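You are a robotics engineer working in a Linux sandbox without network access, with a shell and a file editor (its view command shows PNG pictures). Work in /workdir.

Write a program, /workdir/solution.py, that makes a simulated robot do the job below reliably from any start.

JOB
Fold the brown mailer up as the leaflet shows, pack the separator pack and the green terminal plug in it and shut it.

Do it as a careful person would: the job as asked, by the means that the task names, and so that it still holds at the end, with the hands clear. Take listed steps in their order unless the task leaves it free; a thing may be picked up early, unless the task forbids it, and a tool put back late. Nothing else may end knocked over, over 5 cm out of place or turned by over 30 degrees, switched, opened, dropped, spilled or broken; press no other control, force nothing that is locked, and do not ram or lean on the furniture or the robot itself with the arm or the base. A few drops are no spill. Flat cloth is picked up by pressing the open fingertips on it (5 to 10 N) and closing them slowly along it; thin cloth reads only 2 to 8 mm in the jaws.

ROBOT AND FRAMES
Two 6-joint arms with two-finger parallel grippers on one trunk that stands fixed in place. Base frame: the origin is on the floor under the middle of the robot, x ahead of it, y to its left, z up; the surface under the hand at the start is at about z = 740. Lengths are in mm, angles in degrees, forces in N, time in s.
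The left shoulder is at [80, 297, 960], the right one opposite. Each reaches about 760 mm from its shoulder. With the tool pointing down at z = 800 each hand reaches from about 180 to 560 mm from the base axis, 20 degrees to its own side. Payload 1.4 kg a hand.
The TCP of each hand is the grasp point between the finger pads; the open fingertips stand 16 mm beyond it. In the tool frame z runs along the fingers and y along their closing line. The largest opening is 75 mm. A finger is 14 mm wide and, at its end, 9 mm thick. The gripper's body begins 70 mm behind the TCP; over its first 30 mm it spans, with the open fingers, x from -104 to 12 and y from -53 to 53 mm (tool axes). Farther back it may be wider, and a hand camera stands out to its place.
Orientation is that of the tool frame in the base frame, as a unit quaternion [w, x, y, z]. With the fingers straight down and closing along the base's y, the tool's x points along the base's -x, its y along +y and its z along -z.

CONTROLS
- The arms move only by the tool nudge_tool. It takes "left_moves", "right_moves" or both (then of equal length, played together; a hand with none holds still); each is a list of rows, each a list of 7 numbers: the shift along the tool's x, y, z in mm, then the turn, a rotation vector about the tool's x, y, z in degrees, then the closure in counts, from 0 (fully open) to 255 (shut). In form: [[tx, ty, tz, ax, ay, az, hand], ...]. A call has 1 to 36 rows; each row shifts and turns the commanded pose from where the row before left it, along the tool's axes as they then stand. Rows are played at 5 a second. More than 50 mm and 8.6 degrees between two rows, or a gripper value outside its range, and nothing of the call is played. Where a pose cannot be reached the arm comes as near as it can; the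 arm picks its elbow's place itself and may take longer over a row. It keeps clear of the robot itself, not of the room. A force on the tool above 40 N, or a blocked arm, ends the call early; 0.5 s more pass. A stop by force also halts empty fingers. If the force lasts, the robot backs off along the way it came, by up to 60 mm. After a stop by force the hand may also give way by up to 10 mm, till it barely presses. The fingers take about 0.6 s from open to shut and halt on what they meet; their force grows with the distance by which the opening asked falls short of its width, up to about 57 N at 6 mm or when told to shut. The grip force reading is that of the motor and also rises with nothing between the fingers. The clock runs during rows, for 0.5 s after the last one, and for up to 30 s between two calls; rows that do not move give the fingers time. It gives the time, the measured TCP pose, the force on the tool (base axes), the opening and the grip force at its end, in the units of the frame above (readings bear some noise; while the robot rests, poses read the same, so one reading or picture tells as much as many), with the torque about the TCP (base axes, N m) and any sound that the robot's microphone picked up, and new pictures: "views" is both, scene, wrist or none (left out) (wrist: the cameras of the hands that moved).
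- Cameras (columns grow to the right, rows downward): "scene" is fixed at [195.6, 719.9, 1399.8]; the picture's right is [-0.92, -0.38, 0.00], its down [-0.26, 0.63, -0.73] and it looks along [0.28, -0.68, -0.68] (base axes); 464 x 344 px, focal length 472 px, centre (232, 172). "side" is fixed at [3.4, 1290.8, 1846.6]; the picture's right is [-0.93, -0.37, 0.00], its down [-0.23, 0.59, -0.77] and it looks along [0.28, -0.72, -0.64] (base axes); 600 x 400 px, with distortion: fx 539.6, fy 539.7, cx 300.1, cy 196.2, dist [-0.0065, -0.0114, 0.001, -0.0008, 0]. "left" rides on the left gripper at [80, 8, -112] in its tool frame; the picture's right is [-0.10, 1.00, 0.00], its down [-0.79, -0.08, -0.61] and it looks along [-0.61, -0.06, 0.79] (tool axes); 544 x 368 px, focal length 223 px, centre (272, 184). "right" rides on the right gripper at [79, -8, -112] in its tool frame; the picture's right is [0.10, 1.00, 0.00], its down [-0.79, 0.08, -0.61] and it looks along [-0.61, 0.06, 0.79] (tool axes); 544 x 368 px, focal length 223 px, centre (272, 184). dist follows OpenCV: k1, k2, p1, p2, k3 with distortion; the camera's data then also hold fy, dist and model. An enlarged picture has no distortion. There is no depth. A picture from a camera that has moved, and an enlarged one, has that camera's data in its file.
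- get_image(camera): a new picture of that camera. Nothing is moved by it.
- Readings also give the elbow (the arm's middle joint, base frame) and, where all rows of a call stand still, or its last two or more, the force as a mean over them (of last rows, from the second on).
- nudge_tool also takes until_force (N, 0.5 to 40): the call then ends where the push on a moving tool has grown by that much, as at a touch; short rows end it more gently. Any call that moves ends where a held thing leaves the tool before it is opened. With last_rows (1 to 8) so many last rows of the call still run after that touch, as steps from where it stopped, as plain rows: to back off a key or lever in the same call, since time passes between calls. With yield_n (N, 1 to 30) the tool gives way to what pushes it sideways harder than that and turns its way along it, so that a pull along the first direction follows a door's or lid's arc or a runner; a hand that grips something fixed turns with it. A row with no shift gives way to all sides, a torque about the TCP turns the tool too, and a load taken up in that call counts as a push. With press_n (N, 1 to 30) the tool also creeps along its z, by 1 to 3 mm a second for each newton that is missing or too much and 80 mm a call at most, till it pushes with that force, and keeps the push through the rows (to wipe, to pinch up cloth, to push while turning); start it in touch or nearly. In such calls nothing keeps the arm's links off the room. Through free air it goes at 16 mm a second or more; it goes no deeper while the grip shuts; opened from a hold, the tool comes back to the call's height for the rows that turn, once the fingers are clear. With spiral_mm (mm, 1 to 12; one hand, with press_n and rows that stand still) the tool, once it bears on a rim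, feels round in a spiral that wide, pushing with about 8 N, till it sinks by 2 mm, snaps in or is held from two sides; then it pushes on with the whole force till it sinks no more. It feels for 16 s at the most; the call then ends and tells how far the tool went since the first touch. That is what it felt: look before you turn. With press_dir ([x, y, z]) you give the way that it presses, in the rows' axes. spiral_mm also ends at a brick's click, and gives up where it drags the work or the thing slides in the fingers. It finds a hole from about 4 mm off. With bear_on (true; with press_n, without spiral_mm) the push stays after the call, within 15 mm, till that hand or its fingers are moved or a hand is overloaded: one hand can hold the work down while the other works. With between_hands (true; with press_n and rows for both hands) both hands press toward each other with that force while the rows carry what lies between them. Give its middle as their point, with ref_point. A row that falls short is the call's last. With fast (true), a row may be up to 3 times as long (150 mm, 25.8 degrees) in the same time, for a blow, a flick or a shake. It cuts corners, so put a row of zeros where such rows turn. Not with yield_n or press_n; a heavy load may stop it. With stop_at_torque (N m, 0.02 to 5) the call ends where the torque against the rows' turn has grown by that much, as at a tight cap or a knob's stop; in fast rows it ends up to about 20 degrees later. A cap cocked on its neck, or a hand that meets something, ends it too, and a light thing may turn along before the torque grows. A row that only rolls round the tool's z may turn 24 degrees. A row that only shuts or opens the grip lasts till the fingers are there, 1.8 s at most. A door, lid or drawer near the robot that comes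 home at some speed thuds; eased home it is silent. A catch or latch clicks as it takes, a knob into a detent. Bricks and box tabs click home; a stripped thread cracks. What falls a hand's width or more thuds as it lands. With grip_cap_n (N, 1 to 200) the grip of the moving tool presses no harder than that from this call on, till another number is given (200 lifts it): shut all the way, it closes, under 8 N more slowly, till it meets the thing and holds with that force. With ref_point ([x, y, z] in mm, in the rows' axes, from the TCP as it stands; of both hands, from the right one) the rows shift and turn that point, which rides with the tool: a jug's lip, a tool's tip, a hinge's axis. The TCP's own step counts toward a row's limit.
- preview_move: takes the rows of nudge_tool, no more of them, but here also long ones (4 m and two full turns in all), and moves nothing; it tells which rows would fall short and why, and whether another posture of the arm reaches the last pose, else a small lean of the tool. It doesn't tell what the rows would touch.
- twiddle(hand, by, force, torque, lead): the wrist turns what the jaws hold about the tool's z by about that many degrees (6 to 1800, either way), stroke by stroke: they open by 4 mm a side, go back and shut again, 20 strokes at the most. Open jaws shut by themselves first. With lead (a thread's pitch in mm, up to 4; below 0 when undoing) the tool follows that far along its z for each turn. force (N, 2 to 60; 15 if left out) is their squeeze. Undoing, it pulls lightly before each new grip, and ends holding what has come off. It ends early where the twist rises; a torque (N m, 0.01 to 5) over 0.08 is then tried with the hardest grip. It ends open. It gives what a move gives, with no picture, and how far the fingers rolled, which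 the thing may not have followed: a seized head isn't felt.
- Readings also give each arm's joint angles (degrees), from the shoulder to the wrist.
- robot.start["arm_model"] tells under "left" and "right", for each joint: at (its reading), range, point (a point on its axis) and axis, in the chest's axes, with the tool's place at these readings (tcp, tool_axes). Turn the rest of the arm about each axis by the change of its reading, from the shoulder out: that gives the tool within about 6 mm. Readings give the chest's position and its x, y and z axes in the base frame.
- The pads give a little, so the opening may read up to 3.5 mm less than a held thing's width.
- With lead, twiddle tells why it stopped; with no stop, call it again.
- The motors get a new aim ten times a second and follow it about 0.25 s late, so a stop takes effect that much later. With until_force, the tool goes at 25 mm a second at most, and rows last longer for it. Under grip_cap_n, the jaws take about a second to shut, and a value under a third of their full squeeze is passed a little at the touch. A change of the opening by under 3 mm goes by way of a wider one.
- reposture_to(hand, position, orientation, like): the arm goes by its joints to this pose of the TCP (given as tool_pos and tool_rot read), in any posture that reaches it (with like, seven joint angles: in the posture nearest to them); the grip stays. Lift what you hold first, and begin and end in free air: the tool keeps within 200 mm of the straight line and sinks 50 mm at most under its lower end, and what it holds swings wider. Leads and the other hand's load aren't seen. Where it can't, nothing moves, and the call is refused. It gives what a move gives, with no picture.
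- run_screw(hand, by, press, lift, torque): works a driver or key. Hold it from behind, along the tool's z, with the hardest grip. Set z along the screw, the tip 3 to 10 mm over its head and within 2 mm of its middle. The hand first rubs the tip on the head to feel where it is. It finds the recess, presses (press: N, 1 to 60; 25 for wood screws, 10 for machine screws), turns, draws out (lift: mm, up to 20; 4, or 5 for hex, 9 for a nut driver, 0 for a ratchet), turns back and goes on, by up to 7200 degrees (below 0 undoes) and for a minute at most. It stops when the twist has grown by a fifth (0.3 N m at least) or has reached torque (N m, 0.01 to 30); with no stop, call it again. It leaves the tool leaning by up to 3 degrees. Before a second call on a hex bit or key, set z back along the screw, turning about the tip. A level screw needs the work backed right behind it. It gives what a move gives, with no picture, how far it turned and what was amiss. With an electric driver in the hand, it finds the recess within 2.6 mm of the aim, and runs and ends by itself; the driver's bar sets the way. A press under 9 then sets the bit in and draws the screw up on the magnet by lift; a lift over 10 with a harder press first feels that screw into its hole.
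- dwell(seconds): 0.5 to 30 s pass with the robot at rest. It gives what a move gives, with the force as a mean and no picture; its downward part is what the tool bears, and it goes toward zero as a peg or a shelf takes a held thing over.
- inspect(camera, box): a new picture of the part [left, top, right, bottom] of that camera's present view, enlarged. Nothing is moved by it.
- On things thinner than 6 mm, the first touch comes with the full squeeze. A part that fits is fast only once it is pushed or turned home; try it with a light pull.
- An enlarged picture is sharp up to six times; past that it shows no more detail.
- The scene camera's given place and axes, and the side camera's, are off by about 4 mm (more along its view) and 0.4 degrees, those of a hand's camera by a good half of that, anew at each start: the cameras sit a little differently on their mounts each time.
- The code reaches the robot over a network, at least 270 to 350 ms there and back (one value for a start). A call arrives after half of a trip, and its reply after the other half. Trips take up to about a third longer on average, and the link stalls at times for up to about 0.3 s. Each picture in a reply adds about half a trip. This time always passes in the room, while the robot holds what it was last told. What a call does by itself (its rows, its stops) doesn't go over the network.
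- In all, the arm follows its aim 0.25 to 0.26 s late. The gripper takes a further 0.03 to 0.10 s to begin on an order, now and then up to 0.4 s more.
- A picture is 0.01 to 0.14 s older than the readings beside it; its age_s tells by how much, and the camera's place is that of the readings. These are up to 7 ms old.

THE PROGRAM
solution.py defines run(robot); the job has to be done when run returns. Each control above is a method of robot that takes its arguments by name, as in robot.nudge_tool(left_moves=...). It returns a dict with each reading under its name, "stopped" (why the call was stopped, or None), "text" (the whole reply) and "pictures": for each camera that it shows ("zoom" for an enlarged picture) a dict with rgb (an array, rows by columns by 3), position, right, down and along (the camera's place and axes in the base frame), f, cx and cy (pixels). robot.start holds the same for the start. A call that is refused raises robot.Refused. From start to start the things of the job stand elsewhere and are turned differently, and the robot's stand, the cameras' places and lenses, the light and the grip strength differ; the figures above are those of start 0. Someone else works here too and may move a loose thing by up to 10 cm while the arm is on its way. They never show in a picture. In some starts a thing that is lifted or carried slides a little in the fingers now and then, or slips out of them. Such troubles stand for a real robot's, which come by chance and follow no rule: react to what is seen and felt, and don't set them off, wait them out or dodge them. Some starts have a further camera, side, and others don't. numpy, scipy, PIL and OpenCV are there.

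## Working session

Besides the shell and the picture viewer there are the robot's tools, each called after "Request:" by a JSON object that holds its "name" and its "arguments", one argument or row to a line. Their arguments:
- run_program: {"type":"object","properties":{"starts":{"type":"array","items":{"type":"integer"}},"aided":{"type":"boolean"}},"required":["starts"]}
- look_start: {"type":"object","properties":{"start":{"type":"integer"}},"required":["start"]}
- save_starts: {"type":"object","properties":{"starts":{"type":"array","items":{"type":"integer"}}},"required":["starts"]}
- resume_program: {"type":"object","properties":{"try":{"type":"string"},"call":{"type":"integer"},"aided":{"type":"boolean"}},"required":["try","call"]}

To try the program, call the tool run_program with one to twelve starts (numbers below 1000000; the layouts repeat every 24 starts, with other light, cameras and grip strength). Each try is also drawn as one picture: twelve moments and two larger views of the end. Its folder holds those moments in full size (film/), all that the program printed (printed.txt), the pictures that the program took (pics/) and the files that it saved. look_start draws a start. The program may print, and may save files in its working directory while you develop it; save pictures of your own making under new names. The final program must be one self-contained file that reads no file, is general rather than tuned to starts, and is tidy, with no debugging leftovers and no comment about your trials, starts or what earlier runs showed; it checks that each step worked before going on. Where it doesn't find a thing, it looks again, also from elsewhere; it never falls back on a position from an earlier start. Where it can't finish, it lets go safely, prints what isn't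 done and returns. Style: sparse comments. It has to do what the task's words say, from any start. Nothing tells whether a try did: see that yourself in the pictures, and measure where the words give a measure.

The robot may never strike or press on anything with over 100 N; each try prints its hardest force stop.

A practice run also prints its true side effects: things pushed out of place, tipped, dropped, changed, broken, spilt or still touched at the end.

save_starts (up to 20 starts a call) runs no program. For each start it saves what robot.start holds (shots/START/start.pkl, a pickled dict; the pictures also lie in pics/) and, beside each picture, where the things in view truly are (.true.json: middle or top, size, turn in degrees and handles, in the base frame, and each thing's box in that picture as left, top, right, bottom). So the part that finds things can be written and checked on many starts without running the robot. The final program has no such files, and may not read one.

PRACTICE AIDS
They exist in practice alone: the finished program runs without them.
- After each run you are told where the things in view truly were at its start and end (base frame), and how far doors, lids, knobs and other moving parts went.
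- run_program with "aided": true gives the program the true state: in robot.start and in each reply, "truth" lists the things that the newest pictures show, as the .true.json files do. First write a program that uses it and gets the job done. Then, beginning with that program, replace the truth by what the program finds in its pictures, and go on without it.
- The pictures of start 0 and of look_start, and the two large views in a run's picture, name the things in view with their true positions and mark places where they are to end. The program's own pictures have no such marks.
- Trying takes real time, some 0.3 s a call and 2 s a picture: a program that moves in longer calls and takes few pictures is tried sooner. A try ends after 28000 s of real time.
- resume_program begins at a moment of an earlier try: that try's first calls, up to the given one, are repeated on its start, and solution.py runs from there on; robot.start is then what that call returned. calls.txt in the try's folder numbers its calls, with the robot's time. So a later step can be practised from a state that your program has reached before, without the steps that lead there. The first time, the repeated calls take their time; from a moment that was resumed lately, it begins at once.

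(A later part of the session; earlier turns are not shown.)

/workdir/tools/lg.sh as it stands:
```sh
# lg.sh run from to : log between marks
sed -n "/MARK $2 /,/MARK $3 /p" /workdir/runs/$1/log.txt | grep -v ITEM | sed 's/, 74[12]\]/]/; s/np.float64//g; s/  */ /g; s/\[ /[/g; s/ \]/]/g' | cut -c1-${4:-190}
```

```bash
cd /workdir && sed -n 286,375p src/e_job.py
```

```text
            arms.go(hand, *sweep(hinge, length, 10, 10), step=8, wait=1)
            arms.go(hand, *sweep(hinge, length, 10, angle), wait=4)
            back = sweep(hinge, length, angle - 4, 0.55 * angle, 0)
            arms.go(hand, *back, Aim(back[-1].p + 35 * hinge.R[:, 0]), Aim(hinge(length, 10, 100), hinge.tool(270, 15, 0), OPEN), wait=1)
            self.look(hand, scan={name: (0, 120)})
            if self.angles[name] > 80:
                return
            if self.angles[name] < 13:
                self.pry(hand, name, 80, 22, 13)
        raise Trouble(f"the {name} could not be creased")

    def grip_back_ear(self, hand, slant, spot):
        def on(out):
            wall = self.angles.get("back wall", 0)
            return on_back_ear(self.box, hand, wall, slant - out / 5, spot, out, min(self.angles[hand + " back ear"], 90))
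        self.arms.go(hand, on(85)._replace(grip=gap(36)), swing=True, wait=2)
        self.look(hand, free=[hand + " back ear", "back wall"])
        self.arms.go(hand, on(25), on(0), step=15, wait=1)
        self.arms.settle(hand)
        self.arms.go(hand, Aim(grip=SHUT), wait=3)

    def tip_back(self):
        """Creases the back wall by an ear and lays it flat again, which lifts the base and the front wall."""
        arms = self.arms

        def on(wall, slant=33, box=None):
            return on_back_ear(box or blend(PASS_SPOT, CREASE_SPOT, wall / 90), "right", wall, slant, EAR_SPOT)
        self.grip_back_ear("right", 3, EAR_SPOT)
        arms.go("right", *[on(0, 3, blend(a, b, t)) for a, b in ((self.box, TURN_SPOT), (TURN_SPOT, PASS_SPOT)) for t in np.linspace(0, 1, 6)], wait=1)
        arms.go("right", Aim(grip=gap(16)), Aim(), on(0), wait=1)
        arms.settle("right")
        arms.go("right", Aim(grip=SHUT), wait=3)
        self.note("regripped")
        arms.go("right", *[on(a)._replace(force=-3 * UP) for a in between(0, 90, 6)], wait=1)
        self.note("stroke")
        arms.dwell(20)
        arms.go("right", *map(on, between(84, 0, 6)), Aim(force=NONE), wait=1)
        self.box, self.angles["back wall"] = PASS_SPOT, 47
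        self.note("tipped")

    def raise_front(self):
        arms, start, tilt = self.arms, self.box, self.angles["back wall"]
        up = tipped(start, tilt)
        arms.go("left", on_front_wall(up, 0, 75)._replace(grip=gap(65)), swing=True, wait=1)
        self.note("before")
        arms.go("left", on_front_wall(up, 0), step=15, wait=1)
        arms.go("left", Aim(grip=SHUT), wait=3)
        self.note("gripped")
        arms.go("right", Aim(grip=gap(36)), wait=1)
        arms.go("right", on_back_ear(start, "right", 0, 10, EAR_SPOT, 90))
        self.aside("right", out=260)
        arms.go("left", *[on_front_wall(tipped(blend(start, BEND_SPOT, t / 2), tilt * (1 - t)), 90 * t) for t in np.linspace(0, 1, 10)],
                *[on_front_wall(blend(start, BEND_SPOT, t), 90) for t in np.linspace(0.5, 1, 6)], wait=1)
        arms.go("left", Aim(force=-6 * UP), wait=2)
        self.box, self.angles["front wall"] = BEND_SPOT, 90
        self.box = BEND_SPOT.sub(0, BEND_SPOT.local(arms["left"].pose()[0])[1] + HALF_DEPTH + 1)
        self.watch("right")
        self.look("right", free=["back wall", "front wall"])
        spot = self.box.local(arms["left"].pose()[0])[::2]
        self.note("upright", spot)
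        arms.go("left", *[on_front_wall(self.box, a, 0, spot)._replace(force=-3 * UP) for a in between(90, 148, 6)], wait=1)
        self.note("over")
        arms.dwell(30)
        arms.dwell(10)
        arms.go("left", *[on_front_wall(self.box, a, 0, spot) for a in between(140, 90, 6)], Aim(force=-12 * UP), wait=1)
        self.look("right", scan={"back wall": (15, 55)}, free=["front wall"])

    def watch(self, hand):
        side = self.box.side(hand)
        self.arms.go(hand, Aim(side(190, -70, 130), side.tool(290, 25), OPEN, NONE), step=35, swing=True, wait=2)

    def turn_front_ear(self, hand, attitude):
        arms, side, name = self.arms, self.box.side(hand), hand + " front ear"
        corner = side.sub(83.4, -HALF_DEPTH - 35 * cos(self.angles["front wall"]))

        def behind(a, z=32, off=6):
            return Aim(corner(39 * cos(a) + off * sin(a), 39 * sin(a) - off * cos(a), z))
        for attempt in range(3):
            arms.go(hand, behind(0, 90, 18)._replace(R=side.tool(*attitude), grip=SHUT), swing=True)
            arms.go(hand, behind(0, off=18), wait=1)
            arms.go(hand, *map(behind, between(0, 155 + 7 * attempt)), wait=8)
            self.note("over")
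            arms.go(hand, *map(behind, between(150, 105)), behind(100, 50), behind(90, 75), Aim(side(190, -70, 110), side.tool(290, 25), OPEN), wait=1)
            self.look(hand, scan={name: (0, 120)}, free=["front wall"])
            if self.angles[name] > 77:
                return
        raise Trouble(f"the {name} did not stay turned in")

    def raise_back(self):
        arms, spot = self.arms, (22, 24)
```

```bash
cd /workdir && cat src/b_box.py src/d_skills.py; cat dev.py drv.py steps.py
```

```text
# ---------------------------------------------------------------- the mailer

# In the mailer's frame x runs to its right and y toward the lid.
CARD = 1.5
HALF_WIDTH, HALF_DEPTH, HEIGHT = 85.6, 53.4, 60.0
Panel = namedtuple("Panel", "parent hinge heading outline")


def both_halves(half):
    return half + [(-x, y) for x, y in half[::-1]]


def make_panels():
    ear = [(83.4, 55.3), (129, 55.3), (132.7, 59), (132.7, 96), (108, 109.7), (83.4, 111.3)]
    panels = {
        "base": Panel(None, (0, 0), 0, both_halves([(85.6, -53.4), (85.6, 53.4)])),
        "front wall": Panel("base", (0, -53.4), 270, both_halves([(4, -102.7), (9, -106.7), (11, -113), (83.4, -113), (83.4, -53.4)])),
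        "back wall": Panel("base", (0, 53.4), 90, both_halves([(83.4, 53.4), (83.4, 113.5)])),
        "lid": Panel("back wall", (0, 113.5), 90, both_halves([(77.8, 113.5), (77.8, 218)])),
        "tuck flap": Panel("lid", (0, 218), 90, both_halves([(73.5, 218), (73.5, 249), (71.5, 258.5), (66.5, 266), (59, 270.5), (51, 272)])),
    }
    for hand, s in SIDE.items():
        for name, parent, x, outline in (
                ("front ear", "front wall", 83.4, [(x, -y) for x, y in ear[::-1]]),
                ("back ear", "back wall", 83.4, ear),
                ("outer wall", "base", 85.6, [(85.6, -54), (145.9, -54), (145.9, 54), (85.6, 54)]),
                ("wall top", hand + " outer wall", 145.9, [(145.9, -51.3), (150.6, -51.3), (150.6, 51.3), (145.9, 51.3)]),
                ("inner wall", hand + " wall top", 150.6, [(150.6, -51.3), (208.8, -48.8), (208.8, 48.8), (150.6, 51.3)]),
                ("lid wing", "lid", 77.8, [(77.8, 115), (84, 115), (95, 120), (103, 126), (112, 135), (121, 146), (129.4, 159),
                                           (129.4, 194.5), (77.8, 212.5)])):
            panels[f"{hand} {name}"] = Panel(parent, (s * x, 0), 90 - 90 * s, [(s * x, y) for x, y in outline[::s]])
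    return panels


PANELS = make_panels()


def unfold(frame, angles):
    """For each panel, the frame that takes its flat outline to where it stands."""
    frames = {None: frame.sub(0, 0, z=CARD / 2)}
    for name, panel in PANELS.items():
        parent, pivot = frames[panel.parent], np.array([*panel.hinge, 0])
        Q = rot(np.array([sin(panel.heading), -cos(panel.heading), 0]) * angles.get(name, 0))
        frames[name] = Frame(parent(*(pivot - Q @ pivot)), parent.R @ Q)
    return frames

# ---------------------------------------------------------------- folding moves

def hinge_of(box, hand, name, along=0):
    """A frame on a flat flap's hinge, its x toward the free edge, and the flap's length."""
    panel = PANELS[name]
    x, y = np.abs(panel.hinge[0]), panel.hinge[1]
    frame = box.side(hand).sub(x, along) if x else box.side(hand).sub(along, y, panel.heading)
    return frame, np.abs(np.subtract(panel.outline, panel.hinge) @ [cos(panel.heading), sin(panel.heading)]).max()


def astride(hinge, length, camera, lean, width=75, rocked=-1.5, z=1, grip=OPEN, press=0, share=0.1):
    """An open hand over a flat flap: the far finger pins the card behind the hinge, the near one is at the edge."""
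    tilt = ry(-rocked)
    p = hinge(length + 2.5 - 75, 0, z) + hinge.R @ tilt @ [width / 2, 0, 5.5 * sin(lean)]
    return Aim(p, hinge.tool(camera, lean, first=tilt), grip, -press * UP, (share - 0.5) * width * hinge.R @ tilt[:, 0])


def round_hinge(length, angle, preload=6, depth=12):
    """Where a fingertip pushes a flap to an angle: below its edge at first, then on its outer face."""
    t = np.clip((angle - 80) / 50, 0, 1)
    edge = np.array([length * cos(angle) - preload, 0, max(length * sin(angle) - depth, 6)])
    face = np.array([(length - depth - 1) * cos(angle) + 4 * sin(angle), 0, (length - depth - 1) * sin(angle) + 4])
    return edge * (1 - t) + face * t


def between(start, end, step=9):
    return np.linspace(start, end, int(abs(end - start) / step) + 2)


def sweep(hinge, length, start, end, preload=6, width=0):
    return [Aim(hinge(*round_hinge(length, a, preload) - [width / 2, 0, 0])) for a in between(start, end)]


def edgewise(flap, x, y, heading, camera, out=0):
    """A hand that pinches a flap, its tips at a point of the flat outline; it comes from a heading, its camera to one side."""
    along, across = (flap.R @ [cos(a), sin(a), 0] for a in (heading, heading + 90 * camera))
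    return Aim(flap(x, y, 0) + out * along, np.array([across, np.cross(-along, across), -along]).T)


def on_back_ear(box, hand, wall, slant, spot, out=0, ear=90):
    """The tips lie at a spot up the wall and out from it; with no slant the hand stands square to the wall."""
    flap = unfold(box.side(hand), {"back wall": wall, "right back ear": ear})["right back ear"]
    return edgewise(flap, 83.4 + spot[1], HALF_DEPTH + spot[0], slant, -1, out)


def on_front_wall(box, wall, out=0, spot=(-51, 24)):
    return edgewise(unfold(box, {"front wall": wall})["front wall"], spot[0], -HALF_DEPTH - spot[1], 270, -1, out)


def on_lid(box, hand, angles, out=0, panel="lid", spot=(40, 203)):
    return edgewise(unfold(box.side(hand), angles)[panel], *spot, 45, -1, out)


def posed(angles, lid, tuck=0):
    """The angles with the lid at a tilt from upright, whatever the back wall's."""
    return {**angles, "lid": lid + 90 - angles["back wall"], "tuck flap": tuck}


def on_tuck(box, angles, off=0, lean=42):
    """The shut fingers' tip on the tuck's outer face."""
    flap = unfold(box, angles)["tuck flap"]
    slant = angles["back wall"] + angles["lid"] + angles["tuck flap"] - 180 - lean
    return Aim(flap(0, 218 + 33, -off - CARD / 2 - 5.5 * abs(sin(slant))), box.tool(270, lean), SHUT)


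def tipped(box, angle):
    """The mailer rocked back on its back wall's hinge."""
    pivot, Q = np.array([0, HALF_DEPTH, 0]), rx(-angle)
    return Frame(box(*(pivot - Q @ pivot)), box.R @ Q)


def blend(a, b, t):
    return a.sub(*a.local(b.origin)[:2] * t, azimuth(b.R[:, 0] @ a.R) * t)
import sys,pickle,glob,numpy as np
np.set_printoptions(precision=1,suppress=True,linewidth=220)
G={}
for f in sorted(glob.glob('/workdir/src/*.py')): exec(compile(open(f).read(),f,'exec'),globals())
def truth(r): return {t['name'].replace('brown mailer ',''):t for t in r.get('truth',[])}
def short(n): return ''.join(w[0] for w in n.split())
def angles(r):
    T=truth(r); m=T.get('brown mailer',{})
    return str((m.get('centre'),m.get('yaw'),m.get('tilt'))).replace('.0','')+' '+' '.join(f"{short(n)}={t['now']:.0f}" for n,t in sorted(T.items()) if 'now' in t and abs(t['now'])>1.5 and not(n.split()[-1] in('ear','wall','top') and n!='back wall' and n!='front wall' and abs(t['now']-90)<3.5))
def tframe(r): m=truth(r)['brown mailer']; return Frame([*m['centre'][:2],740],rz(m['yaw']))
def oldcal(A):
    for h in HANDS:
        x=pickle.load(open(f'/workdir/cal22_{h}.pkl','rb')); e=np.array([x[:6],x[12:18],x[24:30]]); e[0,0]-=e[2,0]*np.radians(20); A[h].recalibrate(e,x[6:12])
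def sync(A,h,up=0):
    p,R=A[h].measured; p=p+[0,0,up]; q=Rotation.from_matrix(R).as_quat()
    A.take(A.robot.reposture_to(hand=h,position=list(map(float,p-R@TIP)),orientation=list(map(float,np.roll(q,1))),like=list(A.reply[h+'_joint angles'])))
    A[h].resync(); A[h].command=(p,R)
def show(A,h,F,tag=''):
    p,R=A[h].pose(); a=A[h].aim
    print(tag,h[0],'p',F.local(p),'e',(p-a.p)@F.R,'dR',unrot(R@a.R.T)@F.R,'F',A[h].force@F.R,'w',A[h].width,angles(A.reply))
def proj(pic,P):
    d=np.asarray(P,float)-pic['position']; z=d@pic['along']
    return np.stack([d@pic['right']/z*pic['f']+pic['cx'],d@pic['down']/z*pic['f']+pic['cy']],-1)
def zoom(A,P,r,cam='scene',tag='',start=22):
    pic=pickle.load(open(f'/workdir/shots/{start}/start.pkl','rb'))['pictures'][cam]
    c=proj(pic,P); k=r*pic['f']/((np.array(P)-pic['position'])@pic['along']); H,W=pic['rgb'].shape[:2]
    kx=k*W/H; x=np.clip(c[0],kx,W-kx); y=np.clip(c[1],k,H-k)
    r=A.robot.inspect(camera=cam,box=[int(max(0,x-kx)),int(max(0,y-k)),int(min(W,x+kx)),int(min(H,y+k))])
    print('  Z',tag,angles(r)); return r
class Counting:
    def __init__(s,r): s._r=r; s.n=0; s.t=0; s.last={}; s.seen={}; s.start=r.start; s.Refused=r.Refused
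    def __getattr__(s,k):
        f=getattr(s._r,k)
        def g(**a): s.n+=1; return f(**a)
        return g
def heights(r): return ' '.join(f"{short(n)}:{t['handles'][0][2]-741:.0f}" for n,t in sorted(truth(r).items()) if 'handles' in t)
def begin(robot,ups=(0,0)):
    robot=Counting(robot); A=Arms(robot); oldcal(A)
    for h,u in zip(HANDS,ups): sync(A,h,u)
    return robot,A
def see(A,cam='scene'):
    r=A.robot.get_image(camera=cam); return r
class Map:
    def __init__(s,B,r): s.T=tframe(r); s.B=B
    def __call__(s,r):
        F=tframe(r); return Frame(s.B(*s.T.local(F.origin)),s.B.R@s.T.R.T@F.R)
import os,time
class Logging(Counting):
    def __getattr__(s,k):
        f=getattr(s._r,k)
        def g(**a):
            s.n+=1; r=f(**a)
            if 'truth' in r:
                s.last=r
                for t in r['truth']:
                    if 'centre' in t and t['name'] in ('brown mailer','separator pack','green terminal plug'):
                        c=np.array([*t['centre'],t['yaw']]); o=s.seen.get(t['name'])
                        if t['name']!='brown mailer' and (o is None or np.abs(c-o).max()>2): print('   ITEM',s.n,t['name'][:5],c,t.get('tilt'))
                        s.seen[t['name']]=c
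            if r.get('stopped'): print('   STOP',s.n,r['stopped'][:120])
            if 'time_s' in r: s.t=r['time_s']
            for l in r.get('text','').splitlines():
                if any(w in l.lower() for w in ('sound','heard','click','thud')): print('   SOUND',s.n,l[:100])
            return r
        return g
def est(J): return ' '.join(f"{short(n)}={a:.0f}" for n,a in sorted(J.angles.items()) if abs(a)>1.5)
class Dev(Job):
    M=None; saved=0
    def views(s,*hands):
        V=[]; s.raw=[]; s.T={}
        for h in hands:
            r=s.robot.get_image(camera=h); V.append(View(r['pictures'][h],s.arms[h])); s.T.update(truth(r))
            s.raw.append((r['pictures'][h],V[-1].camera.origin,V[-1].camera.R))
        return V
    def look(s,*hands,**k):
        before=(s.box.origin,s.box.R,dict(s.angles)); out=Job.look(s,*hands,**k); r={'truth':list(s.T.values())}; e=''
        if s.M and 'brown mailer' in s.T: F=s.M(r); e=f"err{F.local(s.box.origin)[:2]} {wrap(azimuth(s.box.R[:,0])-azimuth(F.R[:,0])):.1f}"
        s.saved+=1; pickle.dump((s.raw,before,k,(s.box.origin,s.box.R,dict(s.angles)),s.T),open(f'look{s.saved:03d}.pkl','wb'))
        print(f'L{s.saved}',''.join(h[0] for h in hands),out and f'{out[0]} {out[1]:.2f}',e,'|',' '.join(f"{short(n)}={s.angles.get(n,0):.0f}" for n in [*k.get('scan',()),*k.get('free',())]),'|',angles(r)); return out
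    def find_flat(s,*hands):
        b=s.box; out=Job.find_flat(s,*hands); r={'truth':list(s.T.values())}; e=''
        if s.M and 'brown mailer' in s.T: F=s.M(r); e=f"err{F.local(s.box.origin)[:2]} {wrap(azimuth(s.box.R[:,0])-azimuth(F.R[:,0])):.1f}"
        print('F',out[0],f'{out[1]:.2f}',e,'pred',s.box.local(b.origin)[:2],f'{azimuth(b.R[:,0]@s.box.R):.0f}','at',s.box.origin[:2],f'{azimuth(s.box.R[:,0]):.0f}'); return out
    cam=None
    def note(s,*a):
        if s.cam: s.robot.get_image(camera=s.cam)
        print('  ',*a,angles(s.robot.last),'w',*[round(s.arms[h].width,1) for h in HANDS],*([f"e{h[0]}{(s.arms[h].pose()[0]-s.arms[h].aim.p)@s.box.R} F{s.arms[h].force@s.box.R}" for h in HANDS if s.arms[h].aim.p[2]<TABLE+100 or s.arms[h].aim.grip>100] if s.cam else []))
    def mark(s,name):
        st={k:v for k,v in s.__dict__.items() if k not in('robot','arms','raw','T') and (not callable(v) or isinstance(v,(Frame,Map)))}
        pickle.dump((plain(st),plain({h:s.arms[h].__dict__ for h in HANDS}),s.robot.n),open(f'mark_{name}.pkl','wb')); print('MARK',name,'call',s.robot.n,'t',getattr(s.robot,'t',0))
    def restore(s,run,name):
        st,arms,n=pickle.load(open(f'/workdir/runs/{run}/mark_{name}.pkl','rb')); s.__dict__.update(unplain(st)); s.robot.n=n
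        for h in HANDS:
            s.arms[h].__dict__.update(unplain(arms[h]))
            if h+'_tool_pos' in s.robot.start: s.arms[h].read(s.robot.start)
def plain(x):
    if isinstance(x,Frame): return ('F!',x.origin,x.R)
    if isinstance(x,Aim): return ('A!',tuple(x))
    if isinstance(x,Map): return ('M!',plain(x.T),plain(x.B))
    if isinstance(x,dict): return {('I!',k.name) if isinstance(k,Item) else k:plain(v) for k,v in x.items()}
    return x
def unplain(x):
    if isinstance(x,dict): return {next(i for i in ITEMS if i.name==k[1]) if isinstance(k,tuple) else k:unplain(v) for k,v in x.items()}
    if isinstance(x,tuple) and len(x) and isinstance(x[0],str):
        if x[0]=='F!': return Frame(*x[1:])
        if x[0]=='A!': return Aim(*x[1])
        if x[0]=='M!': m=Map.__new__(Map); m.T,m.B=unplain(x[1]),unplain(x[2]); return m
    return x
def devjob(robot):
    J=Dev(Logging(robot)); J.robot.last=robot.start; return J

def guard(J,*stages):
    import traceback,contextlib
    end='END'
    with open('log.txt','w',buffering=1) as fh, contextlib.redirect_stdout(fh):
        try:
            for f in stages: f(J)
        except (Trouble,J.robot.Refused) as e:
            end=f"TROUBLE {str(e)[:200]} {[f'{f.name}:{f.lineno}' for f in traceback.extract_tb(e.__traceback__)[1:] if f.name not in('play','move','go','g')]}"
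        except Exception as e:
            end=f"BUG {repr(e)[:300]} {[f'{f.name}:{f.lineno}' for f in traceback.extract_tb(e.__traceback__)[1:]]}"
        print(end,'call',J.robot.n,'t',J.robot.t,angles(J.robot.last))
    print(end[:60])
exec(open('/workdir/steps.py').read())
def retruth(J):
    "after a resume: take the state from the truth"
    r=J.robot.get_image(camera='scene'); T=truth(r)
    for h in HANDS: T.update(truth(J.robot.get_image(camera=h)))
    r={'truth':list(T.values())}; J.box=J.M(r); J.angles.update({n:t['now'] for n,t in T.items() if 'now' in t}); print('START',angles(r))
exec(open('/workdir/dev.py').read())
def run(robot):
    J=devjob(robot); guard(J,*ALL)
def staged(i,name):
    def f(J):
        J.cam='scene' if i>=5 and name!='pack' else None
        STAGES[i][0](J) if name!='survey' else J.survey()
        if name=='survey': J.M=Map(J.box,J.robot.start); print('SURVEY',J.box.origin-J.M.T.origin)
        J.mark(name)
    f.__name__=name; return f
NAMES='survey clear slid pried ears back box pack wings tuck shut'.split()
ALL=[staged(i,n) for i,n in enumerate(NAMES)]
def after(name): return ALL[NAMES.index(name)+1:]
```

```bash
cd /workdir && tools/lg.sh 080_start35 pried xx 230 | tail -60
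```

```text
MARK pried call 347 t 442.0
L16 r 208 0.99 err[-0.8 1.7] -0.1 | rbe=97 | ([306, 10], -86, 0) lbe=19 liw=15 rbe=96 riw=20
L17 l 226 0.96 err[0.1 -1.1] -0.7 | lbe=95 | ([306, 10], -86, 0) lbe=95 liw=15 rbe=96 riw=20
MARK ears call 381 t 503.8
L18 r 261 0.97 err[-0.1 3.] -0.5 | rbe=97 bw=0 | ([306, 10], -86, 0) lbe=95 liw=15 rbe=96 riw=20
 regripped ([343, 1], -133, 0) lbe=95 riw=20 w 75.3 0.8 er[0.1 1.6 0.5] F[-0.4 -5.8 1.8]
 stroke ([352, -3], -114, 0) bw=90 lbe=95 rbe=108 riw=20 w 75.3 0.8 er[-5. 0.8 5.] F[4.1 -3.1 7.3]
 tipped ([355, -9, 778], -133, 43) bw=43 lbe=95 riw=20 w 75.3 0.8 er[-2.4 2.6 0.5] F[3.3 -3. 1.1]
 before ([355, -9, 778], -133, 43) bw=43 lbe=95 riw=20 w 64.9 0.8 er[-2. 2.3 0.7] F[3.4 -2.1 1.4]
 gripped ([356, -10, 779], -133, 45) bw=45 fw=2 riw=20 w 1.4 0.8 el[-0.1 -1.1 -2.3] F[1.3 -3.7 1.1] er[-2. 2.4 0.6] F[3.3 -1.8 0.7]
L19 r 338 0.83 err[-1.7 0.7] 0.2 | bw=43 fw=89 | ([345, 54], -43, 0) bw=43 fw=89 lbe=95 liw=15 riw=20
 upright [-44.2 25.1] ([345, 54], -43, 0) bw=43 fw=89 lbe=95 liw=15 riw=20 w 1.4 74.5 el[-1.4 1.4 0.4] F[-1. -0.4 2.6]
 over ([352, 60], -43, 0) bw=26 fw=146 lbe=95 lfe=-7 liw=15 rfe=-7 riw=20 w 1.4 74.5 el[0.4 5.4 1.3] F[-2.7 -1.7 6.3]
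L20 r 283 0.87 err[-1. 0.4] 0.4 | bw=30 fw=90 | ([341, 52], -44, 0) bw=32 fw=91 lbe=95 liw=15 riw=20
 over ([341, 52], -44, 0) bw=32 fw=91 lbe=95 liw=15 rfe=146 riw=20 w 1.4 0.0 el[-1.3 -2.3 -1.4] F[-4. -0.9 10.9] er[8.2 4. -4.2] F[4.1 5.7 -3.2]
L21 r 271 0.91 err[0.3 1.] 0.5 | rfe=54 fw=91 | ([341, 52], -44, 0) bw=32 fw=91 lbe=95 liw=15 rfe=146 riw=20
TROUBLE right hand would fall short: row 1, 2, 3, 4, 5, 6, 7, 8 (row 1: the arm would meet the other arm; short by 17.0 mm and 7.0 degrees; another posture of the arm reaches the last pose) ['f:4', 'raise_walls:624', 'turn_front_e
```

```bash
cd /workdir && ls runs/080_start35 runs/080_start35/film; ls runs/080_start35/pics | tail -8; tail -25 runs/080_start35/calls.txt | cut -c1-200; for s in 24 25 26 31 33 37 38 40 43 45 47; do echo == $s; tools/lg.sh 080_start$s ears back 200 | grep -A2 "rfe=1" | head -3; done
```

```text
runs/080_start35:
calls.txt
film
film.png
log.txt
look001.pkl
look002.pkl
look003.pkl
look004.pkl
look005.pkl
look006.pkl
look007.pkl
look008.pkl
look009.pkl
look010.pkl
look011.pkl
look012.pkl
look013.pkl
look014.pkl
look015.pkl
look016.pkl
look017.pkl
look018.pkl
look019.pkl
look020.pkl
look021.pkl
mark_clear.pkl
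mark_ears.pkl
mark_pried.pkl
mark_slid.pkl
mark_survey.pkl
pics
printed.txt
solution.py

runs/080_start35/film:
00_0s.png
01_39s.png
02_76s.png
03_100s.png
04_141s.png
05_203s.png
06_287s.png
07_399s.png
08_524s.png
09_562s.png
10_594s.png
11_656s.png
473_scene.json
473_scene.png
479_right.json
479_right.png
486_scene.json
486_scene.png
489_right.json
489_right.png
420 584.0 s preview_move
421 585.7 s nudge_tool
422 586.1 s preview_move
423 588.6 s nudge_tool
424 588.9 s get_image
425 589.8 s get_image
426 590.3 s preview_move
427 593.6 s nudge_tool
428 594.0 s get_image
429 625.0 s dwell
430 635.9 s dwell
431 636.3 s preview_move
432 640.2 s nudge_tool
433 640.6 s get_image
434 641.9 s preview_move
435 644.8 s nudge_tool
436 645.1 s preview_move
437 646.8 s nudge_tool
438 647.3 s preview_move
439 652.0 s nudge_tool
440 652.3 s get_image
441 652.9 s preview_move
442 654.0 s nudge_tool
443 654.4 s get_image
444 655.7 s preview_move
== 24
 over ([348, 33], -49, 0) bw=32 fw=90 lbe=95 liw=19 rfe=157 riw=21 w 1.4 0.0 el[-1.6 -3.5 -0.7] F[1.7 -0.4 11.2] er[1.3 0.8 -4.3] F[3.6 5. -2.]
L21 r 300 0.85 err[-1.2 -2.2] 0.2 | rfe=88 fw=90 | ([348, 33], -49, 0) bw=32 fw=90 lbe=95 liw=19 riw=21
L22 l 186 0.67 err[-1.1 -4.4] 0.6 | bw=29 fw=92 | ([348, 33], -49, 0) bw=32 fw=87 lbe=95 riw=21
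== 25
 over ([347, 43], -44, 0) bw=30 fw=91 lbe=95 liw=23 rfe=160 riw=21 w 1.3 0.0 el[0.6 -4. -1.1] F[-3.8 0.1 11.4] er[2.2 -1. -7.] F[3.3 5.9 -3.2]
L21 r 333 0.88 err[0.4 -0.4] -0.2 | rfe=90 fw=92 | ([348, 43], -44, 0) bw=30 fw=91 lbe=95 liw=23 riw=21
L22 l 175 0.61 err[0.3 -1.1] 0.6 | bw=29 fw=90 | ([348, 43], -44, 0) bw=30 fw=88 lbe=95 riw=21
== 26
 over ([335, 35], -48, 0) bw=32 fw=91 lbe=94 liw=21 rfe=158 riw=21 w 1.2 0.0 el[-1.8 -3.8 -1.] F[-2.5 -0.5 10.2] er[3.2 -0.4 -4.2] F[2.4 3.2 -2.4]
L20 r 315 0.85 err[2.2 -0.9] 0.2 | rfe=89 fw=91 | ([335, 35], -48, 0) bw=32 fw=91 lbe=94 liw=21 riw=21
L21 l 195 0.69 err[2. -1.5] 1.1 | bw=30 fw=90 | ([335, 35], -48, 0) bw=32 fw=88 lbe=94 riw=21
== 31
 over ([352, 15], -50, 0) bw=30 fw=91 lbe=95 liw=18 rfe=158 riw=20 w 1.2 0.0 el[2. -1.5 -1.3] F[2.1 0.1 10.5] er[3.2 0.8 -3.1] F[4.1 4.8 -2.1]
L20 r 330 0.86 err[1.5 0.5] -1.0 | rfe=89 fw=91 | ([352, 15], -50, 0) bw=30 fw=91 lbe=95 liw=18 riw=20
L21 l 265 0.72 err[1.7 -0.8] 0.1 | bw=28 fw=92 | ([352, 15], -50, 0) bw=30 fw=88 lbe=95 riw=20
== 33
 over ([362, 39], -45, 0) bw=30 fw=91 lbe=95 liw=20 rfe=156 riw=20 w 1.5 0.2 el[-2.3 -2.7 -1.5] F[-1.1 0.3 11.1] er[3.9 0.7 -5.4] F[4.6 5.4 -3.3]
L20 r 356 0.88 err[0.5 -0.3] -0.4 | rfe=88 fw=92 | ([362, 39], -45, 0) bw=30 fw=91 lbe=95 liw=20 riw=20
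L21 l 328 0.82 err[-0.9 -3.] 0.4 | bw=28 fw=91 | ([362, 39], -45, 0) bw=30 fw=88 lbe=95 riw=20
== 37
 over ([363, 31], -48, 0) bw=29 fw=91 lbe=96 liw=19 rfe=160 riw=19 w 1.3 0.0 el[-4.1 -2.8 -2.1] F[-1.3 0.2 11.] er[1.7 -1.2 -4.9] F[4.2 4.7 -2.5]
L21 r 308 0.86 err[-1.3 -3.2] 0.9 | rfe=90 fw=92 | ([363, 31], -48, 0) bw=29 fw=91 lbe=96 liw=19 riw=19
L22 l 164 0.62 err[-3.3 -4.7] 0.6 | bw=27 fw=92 | ([363, 31], -48, 0) bw=29 fw=88 lbe=96 riw=19
== 38
 over ([351, 39], -45, 0) bw=31 fw=91 lbe=95 liw=20 rfe=156 riw=22 w 1.5 0.0 el[-1.2 -3.1 -1.4] F[-2.5 0.2 10.6] er[2. 1.6 -4.5] F[4.8 6. -2.1]
L19 r 350 0.88 err[-0.4 -1.9] 0.6 | rfe=88 fw=92 | ([351, 39], -46, 0) bw=31 fw=91 lbe=95 liw=20 riw=22
L20 l 298 0.81 err[0.2 -3.4] 1.2 | bw=30 fw=91 | ([351, 39], -46, 0) bw=31 fw=88 lbe=95 riw=22
== 40
 over ([340, 34], -46, 0) bw=32 fw=91 lbe=94 liw=16 rfe=154 riw=16 w 1.5 0.0 el[1.7 -2.7 -3.5] F[-4.5 -0.2 8.8] er[1.2 1.8 -4.7] F[3.6 3.1 -1.6]
L18 r 331 0.88 err[2.5 0.2] 0.1 | rfe=88 fw=91 | ([340, 34], -46, 0) bw=32 fw=91 lbe=94 liw=16 riw=16
L19 l 263 0.77 err[0.2 -2.] 0.8 | bw=30 fw=90 | ([340, 34], -46, 0) bw=32 fw=88 lbe=94 riw=16
== 43
 over ([348, 37], -47, 0) bw=31 fw=91 lbe=95 liw=19 rfe=159 riw=22 w 1.3 0.0 el[-0.8 -3.5 -0.9] F[-0.1 -0.1 10.6] er[0.6 0.2 -4.5] F[2.9 4.3 -2.5]
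L20 r 316 0.86 err[1.1 -2.1] -0.3 | rfe=89 fw=92 | ([348, 37], -47, 0) bw=31 fw=91 lbe=95 liw=19 riw=22
L21 l 183 0.69 err[1.7 -5.4] 0.1 | bw=29 fw=92 | ([348, 37], -47, 0) bw=31 fw=88 lbe=95 riw=22
== 45
 over ([344, 50], -44, 0) bw=32 fw=92 liw=20 rfe=157 riw=16 w 1.6 0.0 el[0.7 -2.8 -2.1] F[-1.9 -0.5 9.8] er[1.8 0.4 -6.9] F[2.8 6. -3.2]
L18 r 363 0.88 err[1.8 -2.7] 0.5 | rfe=88 fw=92 | ([344, 50], -44, 0) bw=32 fw=92 liw=20 riw=16
L19 l 280 0.72 err[1. -5.7] 1.5 | bw=31 fw=91 | ([344, 50], -44, 0) bw=32 fw=88 riw=16
== 47
 over ([357, 41], -47, 0) bw=31 fw=91 lbe=95 liw=20 rfe=157 riw=20 w 1.3 0.0 el[-1.2 -3.6 -0.7] F[-0.1 -0.1 11.6] er[3.1 -1. -5.4] F[4. 6.4 -3.7]
L19 r 323 0.88 err[0.5 -1.2] -0.3 | rfe=88 fw=91 | ([357, 41], -47, 0) bw=31 fw=91 lbe=95 liw=20 riw=20
L20 l 264 0.70 err[0.6 -2.4] 0.4 | bw=30 fw=90 | ([357, 41], -47, 0) bw=31 fw=87 lbe=95 riw=20
```

```bash
cd /workdir && ls runs/080_start35/pics/*.png | tail -6; cat tools/mont.py; python3 tools/mont.py view/m.png 2 1.6 runs/080_start35/pics/473_scene.png runs/080_start35/pics/479_right.png runs/080_start35/pics/486_scene.png runs/080_start35/pics/489_right.png; tail -c 1500 runs/080_start35/calls.txt | tail -8
```

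```text
runs/080_start35/pics/469_right.png
runs/080_start35/pics/470_scene.png
runs/080_start35/pics/473_scene.png
runs/080_start35/pics/479_right.png
runs/080_start35/pics/486_scene.png
runs/080_start35/pics/489_right.png
import sys,glob,numpy as np,cv2
from PIL import Image
# mont.py out cols scale files...
out,cols,sc=sys.argv[1],int(sys.argv[2]),float(sys.argv[3]); fs=sys.argv[4:]
W,H=int(464*sc),int(344*sc); ims=[]
for f in fs:
    im=np.array(Image.open(f).convert('RGB').resize((W,H),Image.LANCZOS))
    cv2.putText(im,f.split('/')[-1][:-4],(4,14),0,0.5,(255,0,0),1); ims.append(im)
while len(ims)%cols: ims.append(ims[0]*0)
Image.fromarray(np.vstack([np.hstack(ims[i:i+cols]) for i in range(0,len(ims),cols)])).save(out)
437 646.8 s nudge_tool
438 647.3 s preview_move
439 652.0 s nudge_tool
440 652.3 s get_image
441 652.9 s preview_move
442 654.0 s nudge_tool
443 654.4 s get_image
444 655.7 s preview_move
```

View /workdir/view/m.png

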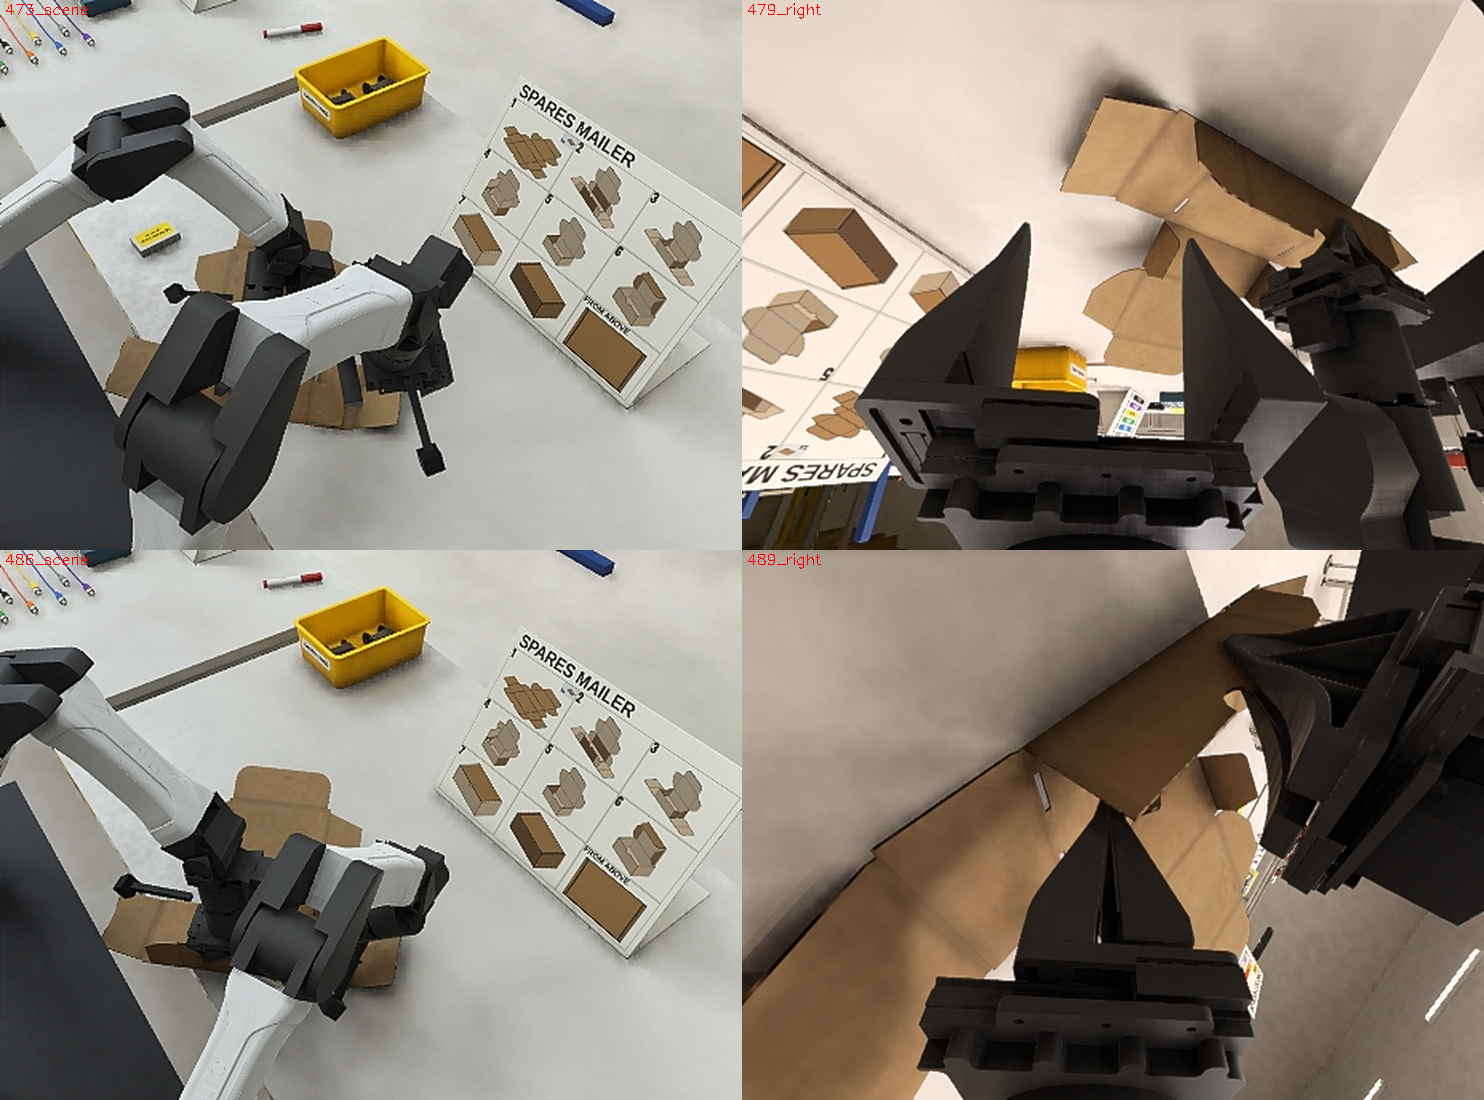

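```bash
cd /workdir && grep -h "fall short" runs/*/log.txt runs/*/printed.txt 2>/dev/null | cut -c1-330 | sort | uniq | tail -14; sed -n 425,447p runs/080_start24/calls.txt | tr '\n' ';'
```

```text
TROUBLE left hand would fall short: row 14, 15 (row 14: the arm would meet the robot's body; short by 4.0 mm and 2.0 degrees; no clear posture reaches the last pose from here; it does with the tool turned by [-13.0, -4.0, -6.0] degrees about the base axes) ['walls:19', 'raise_back:217', 'grip_back_ear:142'] call 393 ([360, 34, 7
TROUBLE left hand would fall short: row 20, 21 (row 20: the arm would meet the robot's body; short by 9.0 mm and 2.0 degrees; no clear posture reaches the last pose from here; it does with the tool turned by [-2.0, 15.0, 0.0] degrees about the base axes) ['tuck:30', 'bend_tuck:353'] call 673 ([490, -77, 741], -39, 0) bw=86 fw=87
TROUBLE left hand would fall short: row 7, 8, 9, 10 (row 7: the arm would meet the robot's body; short by 16.0 mm and 5.0 degrees; no clear posture reaches the last pose from here) ['ears:12', 'hold:122'] call 287 ([354, 0, 741], -88, 0) liw=22
TROUBLE right hand would fall short: row 1, 2, 3, 4, 5, 6, 7
TROUBLE right hand would fall short: row 1, 2, 3, 4, 5, 6, 7, 8 (row 1: the arm would meet the other arm; short by 17.0 mm and 7.0 degrees; another posture of the arm reaches the last pose) ['f:4', 'raise_walls:624', 'turn_front_ear:364'] call 444 t 654.0 ([341, 52, 741], -44, 0) bw=32 fw=91 lbe=95 liw=15 rfe=146 riw=20
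TROUBLE right hand would fall short: row 11 (row 11: the arm would meet the other arm; short by 7.0 mm and 1.0 degrees; no clear posture reaches the last pose from here; it does with the tool turned by [0.0, 14.0, 4.0] degrees about the base axes) ['ears:16', 'hold:117'] call 427 ([372, 111, 741], -93, 0) fw=7 lbe=16 liw=21 rbe=
TROUBLE right hand would fall short: row 3 (row 3: the arm w
TROUBLE right hand would fall short: row 3 (row 3: the arm would meet the other arm; short by 4.0 mm and 3.0 degrees; another posture of the arm reaches the last pose) ['roll:24', 'roll_side:360'] call 456 t 674.4 ([425, -6, 741], -96, 0) bw=87 riw=128 rwt=10
left hand would fall short: row 1 (row 1: joint 6 at its end (1 is at the shoulder); short by 1.0 mm and 24.0 degrees; no clear posture reaches the last pose from here)
left hand would fall short: row 1 (row 1: the arm would meet the other arm; short by 1.0 mm and 47.0 degrees; no clear posture reaches the last pose from here; it does with the tool turned by [-15.0, 1.0, 4.0] degrees about the base axes)
right hand would fall short: row 12, 13, 14, 15, 16, 17, 18, 19, 20, 21, 22, 23, 24, 25, 26, 27, 28, 29, 30, 31 (row 12: the arm would meet the other arm; short by 8.0 mm and 0.0 degrees; no clear posture reaches the last pose from here)
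right hand would fall short: row 23, 24, 25, 26, 27, 28, 29, 30, 31 (row 23: the arm would meet the other arm; short by 9.0 mm and 0.0 degrees; no clear posture reaches the last pose from here; it does with the tool turned by [30.0, 0.0, 0.0] degrees about the base axes)
right hand would fall short: row 24, 25, 26, 27, 28, 29, 30, 31 (row 24: the arm would meet the other arm; short by 9.0 mm and 0.0 degrees; no clear posture reaches the last pose from here; it does with the tool turned by [30.0, 0.0, 0.0] degrees about the base axes)
right hand would fall short: row 6, 7, 8, 9, 10, 11, 12, 13, 14 (row 6: the arm would meet the robot's body; short by 2.0 mm and 6.0 degrees; no clear posture reaches the last pose from here)
425 644.8 s preview_move;426 647.9 s nudge_tool;427 648.3 s preview_move;428 650.8 s nudge_tool;429 651.1 s preview_move;430 653.2 s nudge_tool;431 653.7 s preview_move;432 655.3 s nudge_tool;433 655.7 s get_image;434 657.0 s preview_move;435 661.4 s nudge_tool;436 661.9 s get_image;437 662.8 s preview_move;438 665.3 s nudge_tool;439 666.5 s nudge_tool;440 667.5 s nudge_tool;441 668.6 s nudge_tool;442 669.0 s preview_move;443 670.7 s nudge_tool;444 671.1 s preview_move;445 673.1 s nudge_tool;446 673.5 s preview_move;447 677.0 s nudge_tool;
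```

```bash
cd /workdir && tools/lg.sh 080_start37 back xx 230 | cut -c1-230 | tail -62 | head -36
```

```text
MARK back call 415 t 614.2
 up ([432, -4], -95, 0) bw=85 riw=41 rwt=10 w 0.9 54.1 el[-0.7 -4. -2.6] F[0. -0.3 12.1] er[2.1 -1.8 -0.8] F[3.3 -3.4 3.1]
 over ([433, -3], -95, 0) bw=85 riw=128 rwt=11 w 0.9 39.3 el[-0.9 -4. -2.7] F[0.8 0.3 11.3] er[1.1 -4. -2.5] F[2.9 -2.5 3.]
 STOP 429 stopped in row 5 (right hand): the held thing left the tool; the commanded pose is now the measured one
 narrow ([434, -1], -95, 0) bw=85 riw=126 rwt=50 w 0.9 10.6 el[-1.4 -3.7 -3.3] F[-0.8 -1.4 10.9] er[-1.2 -1.9 1.7] F[-0.2 -3.2 3.6]
 pressed 10 8 ([434, -1], -95, 0) bw=86 riw=103 rwt=77 w 0.9 9.9 el[-1.4 -3.6 -3.4] F[-1.6 -1.5 13.5] er[-0.5 -5.8 2.4] F[0.1 -2.4 10.5]
 SOUND 436 heard: click, click
 pressed 10 15 ([434, -1], -95, 0) bw=86 liw=19 w 0.9 9.9 el[-1.3 -3.6 -3.4] F[-0.8 -0.3 11.] er[-0.6 -6.8 0.2] F[-1.7 -1.6 16.4]
L25 l 362 0.87 err[-1.6 -2.8] 0.5 | bw=85 l=-1 lbe=91 fw=89 | ([434, -2], -95, 0) bw=85 fw=87 liw=19 l=-2
 over ([434, -2], -95, 0) bw=85 fw=87 lfe=170 w 0.0 5.9 el[-1.8 2. -1.1] F[2.5 4.4 -2.7] er[1.1 -6. -2.9] F[-0.1 0.8 13.2]
L26 l 385 0.90 err[-0.9 -3.] 0.4 | lfe=96 fw=89 | ([434, -2], -95, 0) bw=85 fw=87 lfe=96 liw=19
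 up ([434, -3], -95, 0) lfe=96 liw=54 low=84 lwt=9 w 53.8 5.9 el[0.1 0.1 -0.6] F[-1.6 -4.1 1.9] er[1.9 -6.2 -2.8] F[-1.2 0.6 12.1]
 over ([434, -3], -95, 0) bw=85 liw=132 lwt=9 w 40.3 5.9 el[4.1 -2.1 -1.] F[-1.8 -3. 2.2] er[2. -6.2 -2.8] F[-1.3 0.1 12.6]
 narrow ([434, -4], -95, 0) bw=85 liw=126 lwt=52 w 9.5 5.9 el[5.5 -0.9 3.1] F[-0.4 -5.3 4.7] er[3.2 -6.4 -2.9] F[1.3 -0.2 11.6]
 pressed 10 8 ([434, -4], -95, 0) bw=85 w 9.8 5.9 el[6. -2.2 6.6] F[-0.9 -4.8 13.1] er[3.1 -6.3 -2.9] F[1.4 -1.3 12.3]
 pressed 10 15 ([434, -4], -95, 0) bw=85 w 9.7 5.9 el[6.8 -3.2 4.] F[-0.3 -4.1 19.1] er[3.1 -6.3 -2.9] F[0.9 -0.5 11.4]
 pressed 10 20 ([435, -4], -95, 0) bw=85 w 9.8 5.9 el[7. -4.9 1.4] F[1. -2.8 23.3] er[3.1 -6.2 -2.9] F[0.3 -1. 11.9]
 pressed 10 24 ([435, -4], -95, 0) bw=85 w 9.8 5.9 el[7.1 -6.6 -0.9] F[0.9 -3.2 25.] er[3. -6.2 -3.] F[0.7 -0.2 10.3]
 pressed 10 0 ([435, -4], -95, 0) bw=85 w 9.8 5.9 el[5. 0.3 3.2] F[0.8 -1.6 -0.9] er[3.1 -6.2 -2.9] F[1.4 -0.9 13.7]
 pressed 10 8 ([435, -4], -95, 0) bw=85 w 9.7 5.9 el[6.1 -1.7 6.6] F[-0.7 -3.3 12.4] er[3.1 -6.2 -2.9] F[0.8 -0.6 11.]
 pressed 10 15 ([435, -4], -95, 0) bw=85 w 9.7 5.9 el[7.1 -3. 3.9] F[0.4 -4.6 18.4] er[3.1 -6.2 -2.9] F[-0.2 0.5 10.6]
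 pressed 10 20 ([435, -4], -95, 0) bw=85 w 9.7 5.9 el[7.3 -4.5 1.1] F[0.5 -4.1 22.3] er[3. -6.1 -2.9] F[0.3 -0.2 11.2]
 pressed 10 24 ([435, -4], -95, 0) bw=85 w 9.7 5.9 el[6.5 -7.1 -1.4] F[1.6 -2. 25.9] er[3. -6.1 -3.] F[0.3 0.1 11.2]
 pressed 10 0 ([435, -4], -95, 0) bw=85 w 9.7 5.9 el[5. 0.6 2.9] F[1.4 -2.4 0.1] er[3. -6.1 -2.9] F[1.4 -1.9 13.]
 pressed 13 8 ([435, -4], -95, 0) bw=85 w 12.8 5.9 el[7.7 -1.1 5.9] F[-1.8 -3.9 13.4] er[3. -6.1 -2.9] F[0.8 -0.4 10.7]
 pressed 13 15 ([435, -4], -95, 0) bw=85 w 12.8 5.9 el[8.2 -2.1 3.3] F[-1. -3.9 17.6] er[3. -6. -2.9] F[1.2 -0.2 11.3]
 pressed 13 20 ([435, -4], -95, 0) bw=85 w 12.8 5.9 el[8.6 -3.9 0.5] F[0.5 -3. 22.6] er[3. -6. -2.9] F[0.7 0.9 11.4]
 pressed 13 24 ([435, -4], -95, 0) bw=85 w 12.8 5.9 el[8.5 -5.5 -1.7] F[-0.4 -4.2 25.5] er[2.9 -6.1 -3.1] F[-0.2 0.6 10.2]
 pressed 13 0 ([435, -4], -95, 0) bw=85 w 12.8 5.9 el[7.6 1. 2.7] F[-0.6 -0.8 -1.7] er[3. -6.1 -3.] F[0.9 -0.9 12.8]
 pressed 7 8 ([435, -4], -95, 0) bw=85 w 7.7 5.9 el[4.8 -0.5 6.7] F[-4.1 -4.6 16.8] er[3. -6. -3.1] F[0.9 0.5 11.3]
 STOP 528 stopped in row 5 (left hand): the held thing left the tool; the commanded pose is now the measured one
 pressed 7 15 ([435, -4], -95, 0) bw=85 w 7.5 5.9 el[8.1 -3. 3.3] F[-3.3 -5.3 20.2] er[3.2 -5.6 -3.2] F[0.8 -1.6 14.]
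 pressed 7 20 ([435, -4], -95, 0) bw=85 w 7.5 5.9 el[8.4 -4.4 0.7] F[-3.9 -4.4 26.2] er[3. -5.6 -3.2] F[0.7 0.4 14.2]
 pressed 7 24 ([436, -5], -95, 0) bw=85 w 7.5 5.9 el[7. -6.1 -3.5] F[-1.3 -2.6 27.1] er[3. -5.6 -3.2] F[0.5 0. 13.6]
 pressed 7 0 ([436, -5], -95, 0) bw=85 w 7.5 5.9 el[5.5 1.1 2.3] F[0.6 1.4 1.4] er[3. -5.6 -3.2] F[0.3 -0.4 14.9]
 pressed 10 8 ([436, -5], -95, 0) bw=85 w 10.4 5.9 el[7.9 -0.4 6.3] F[-3.4 -5. 15.3] er[3. -5.5 -3.2] F[-0.2 -0.7 14.1]
```

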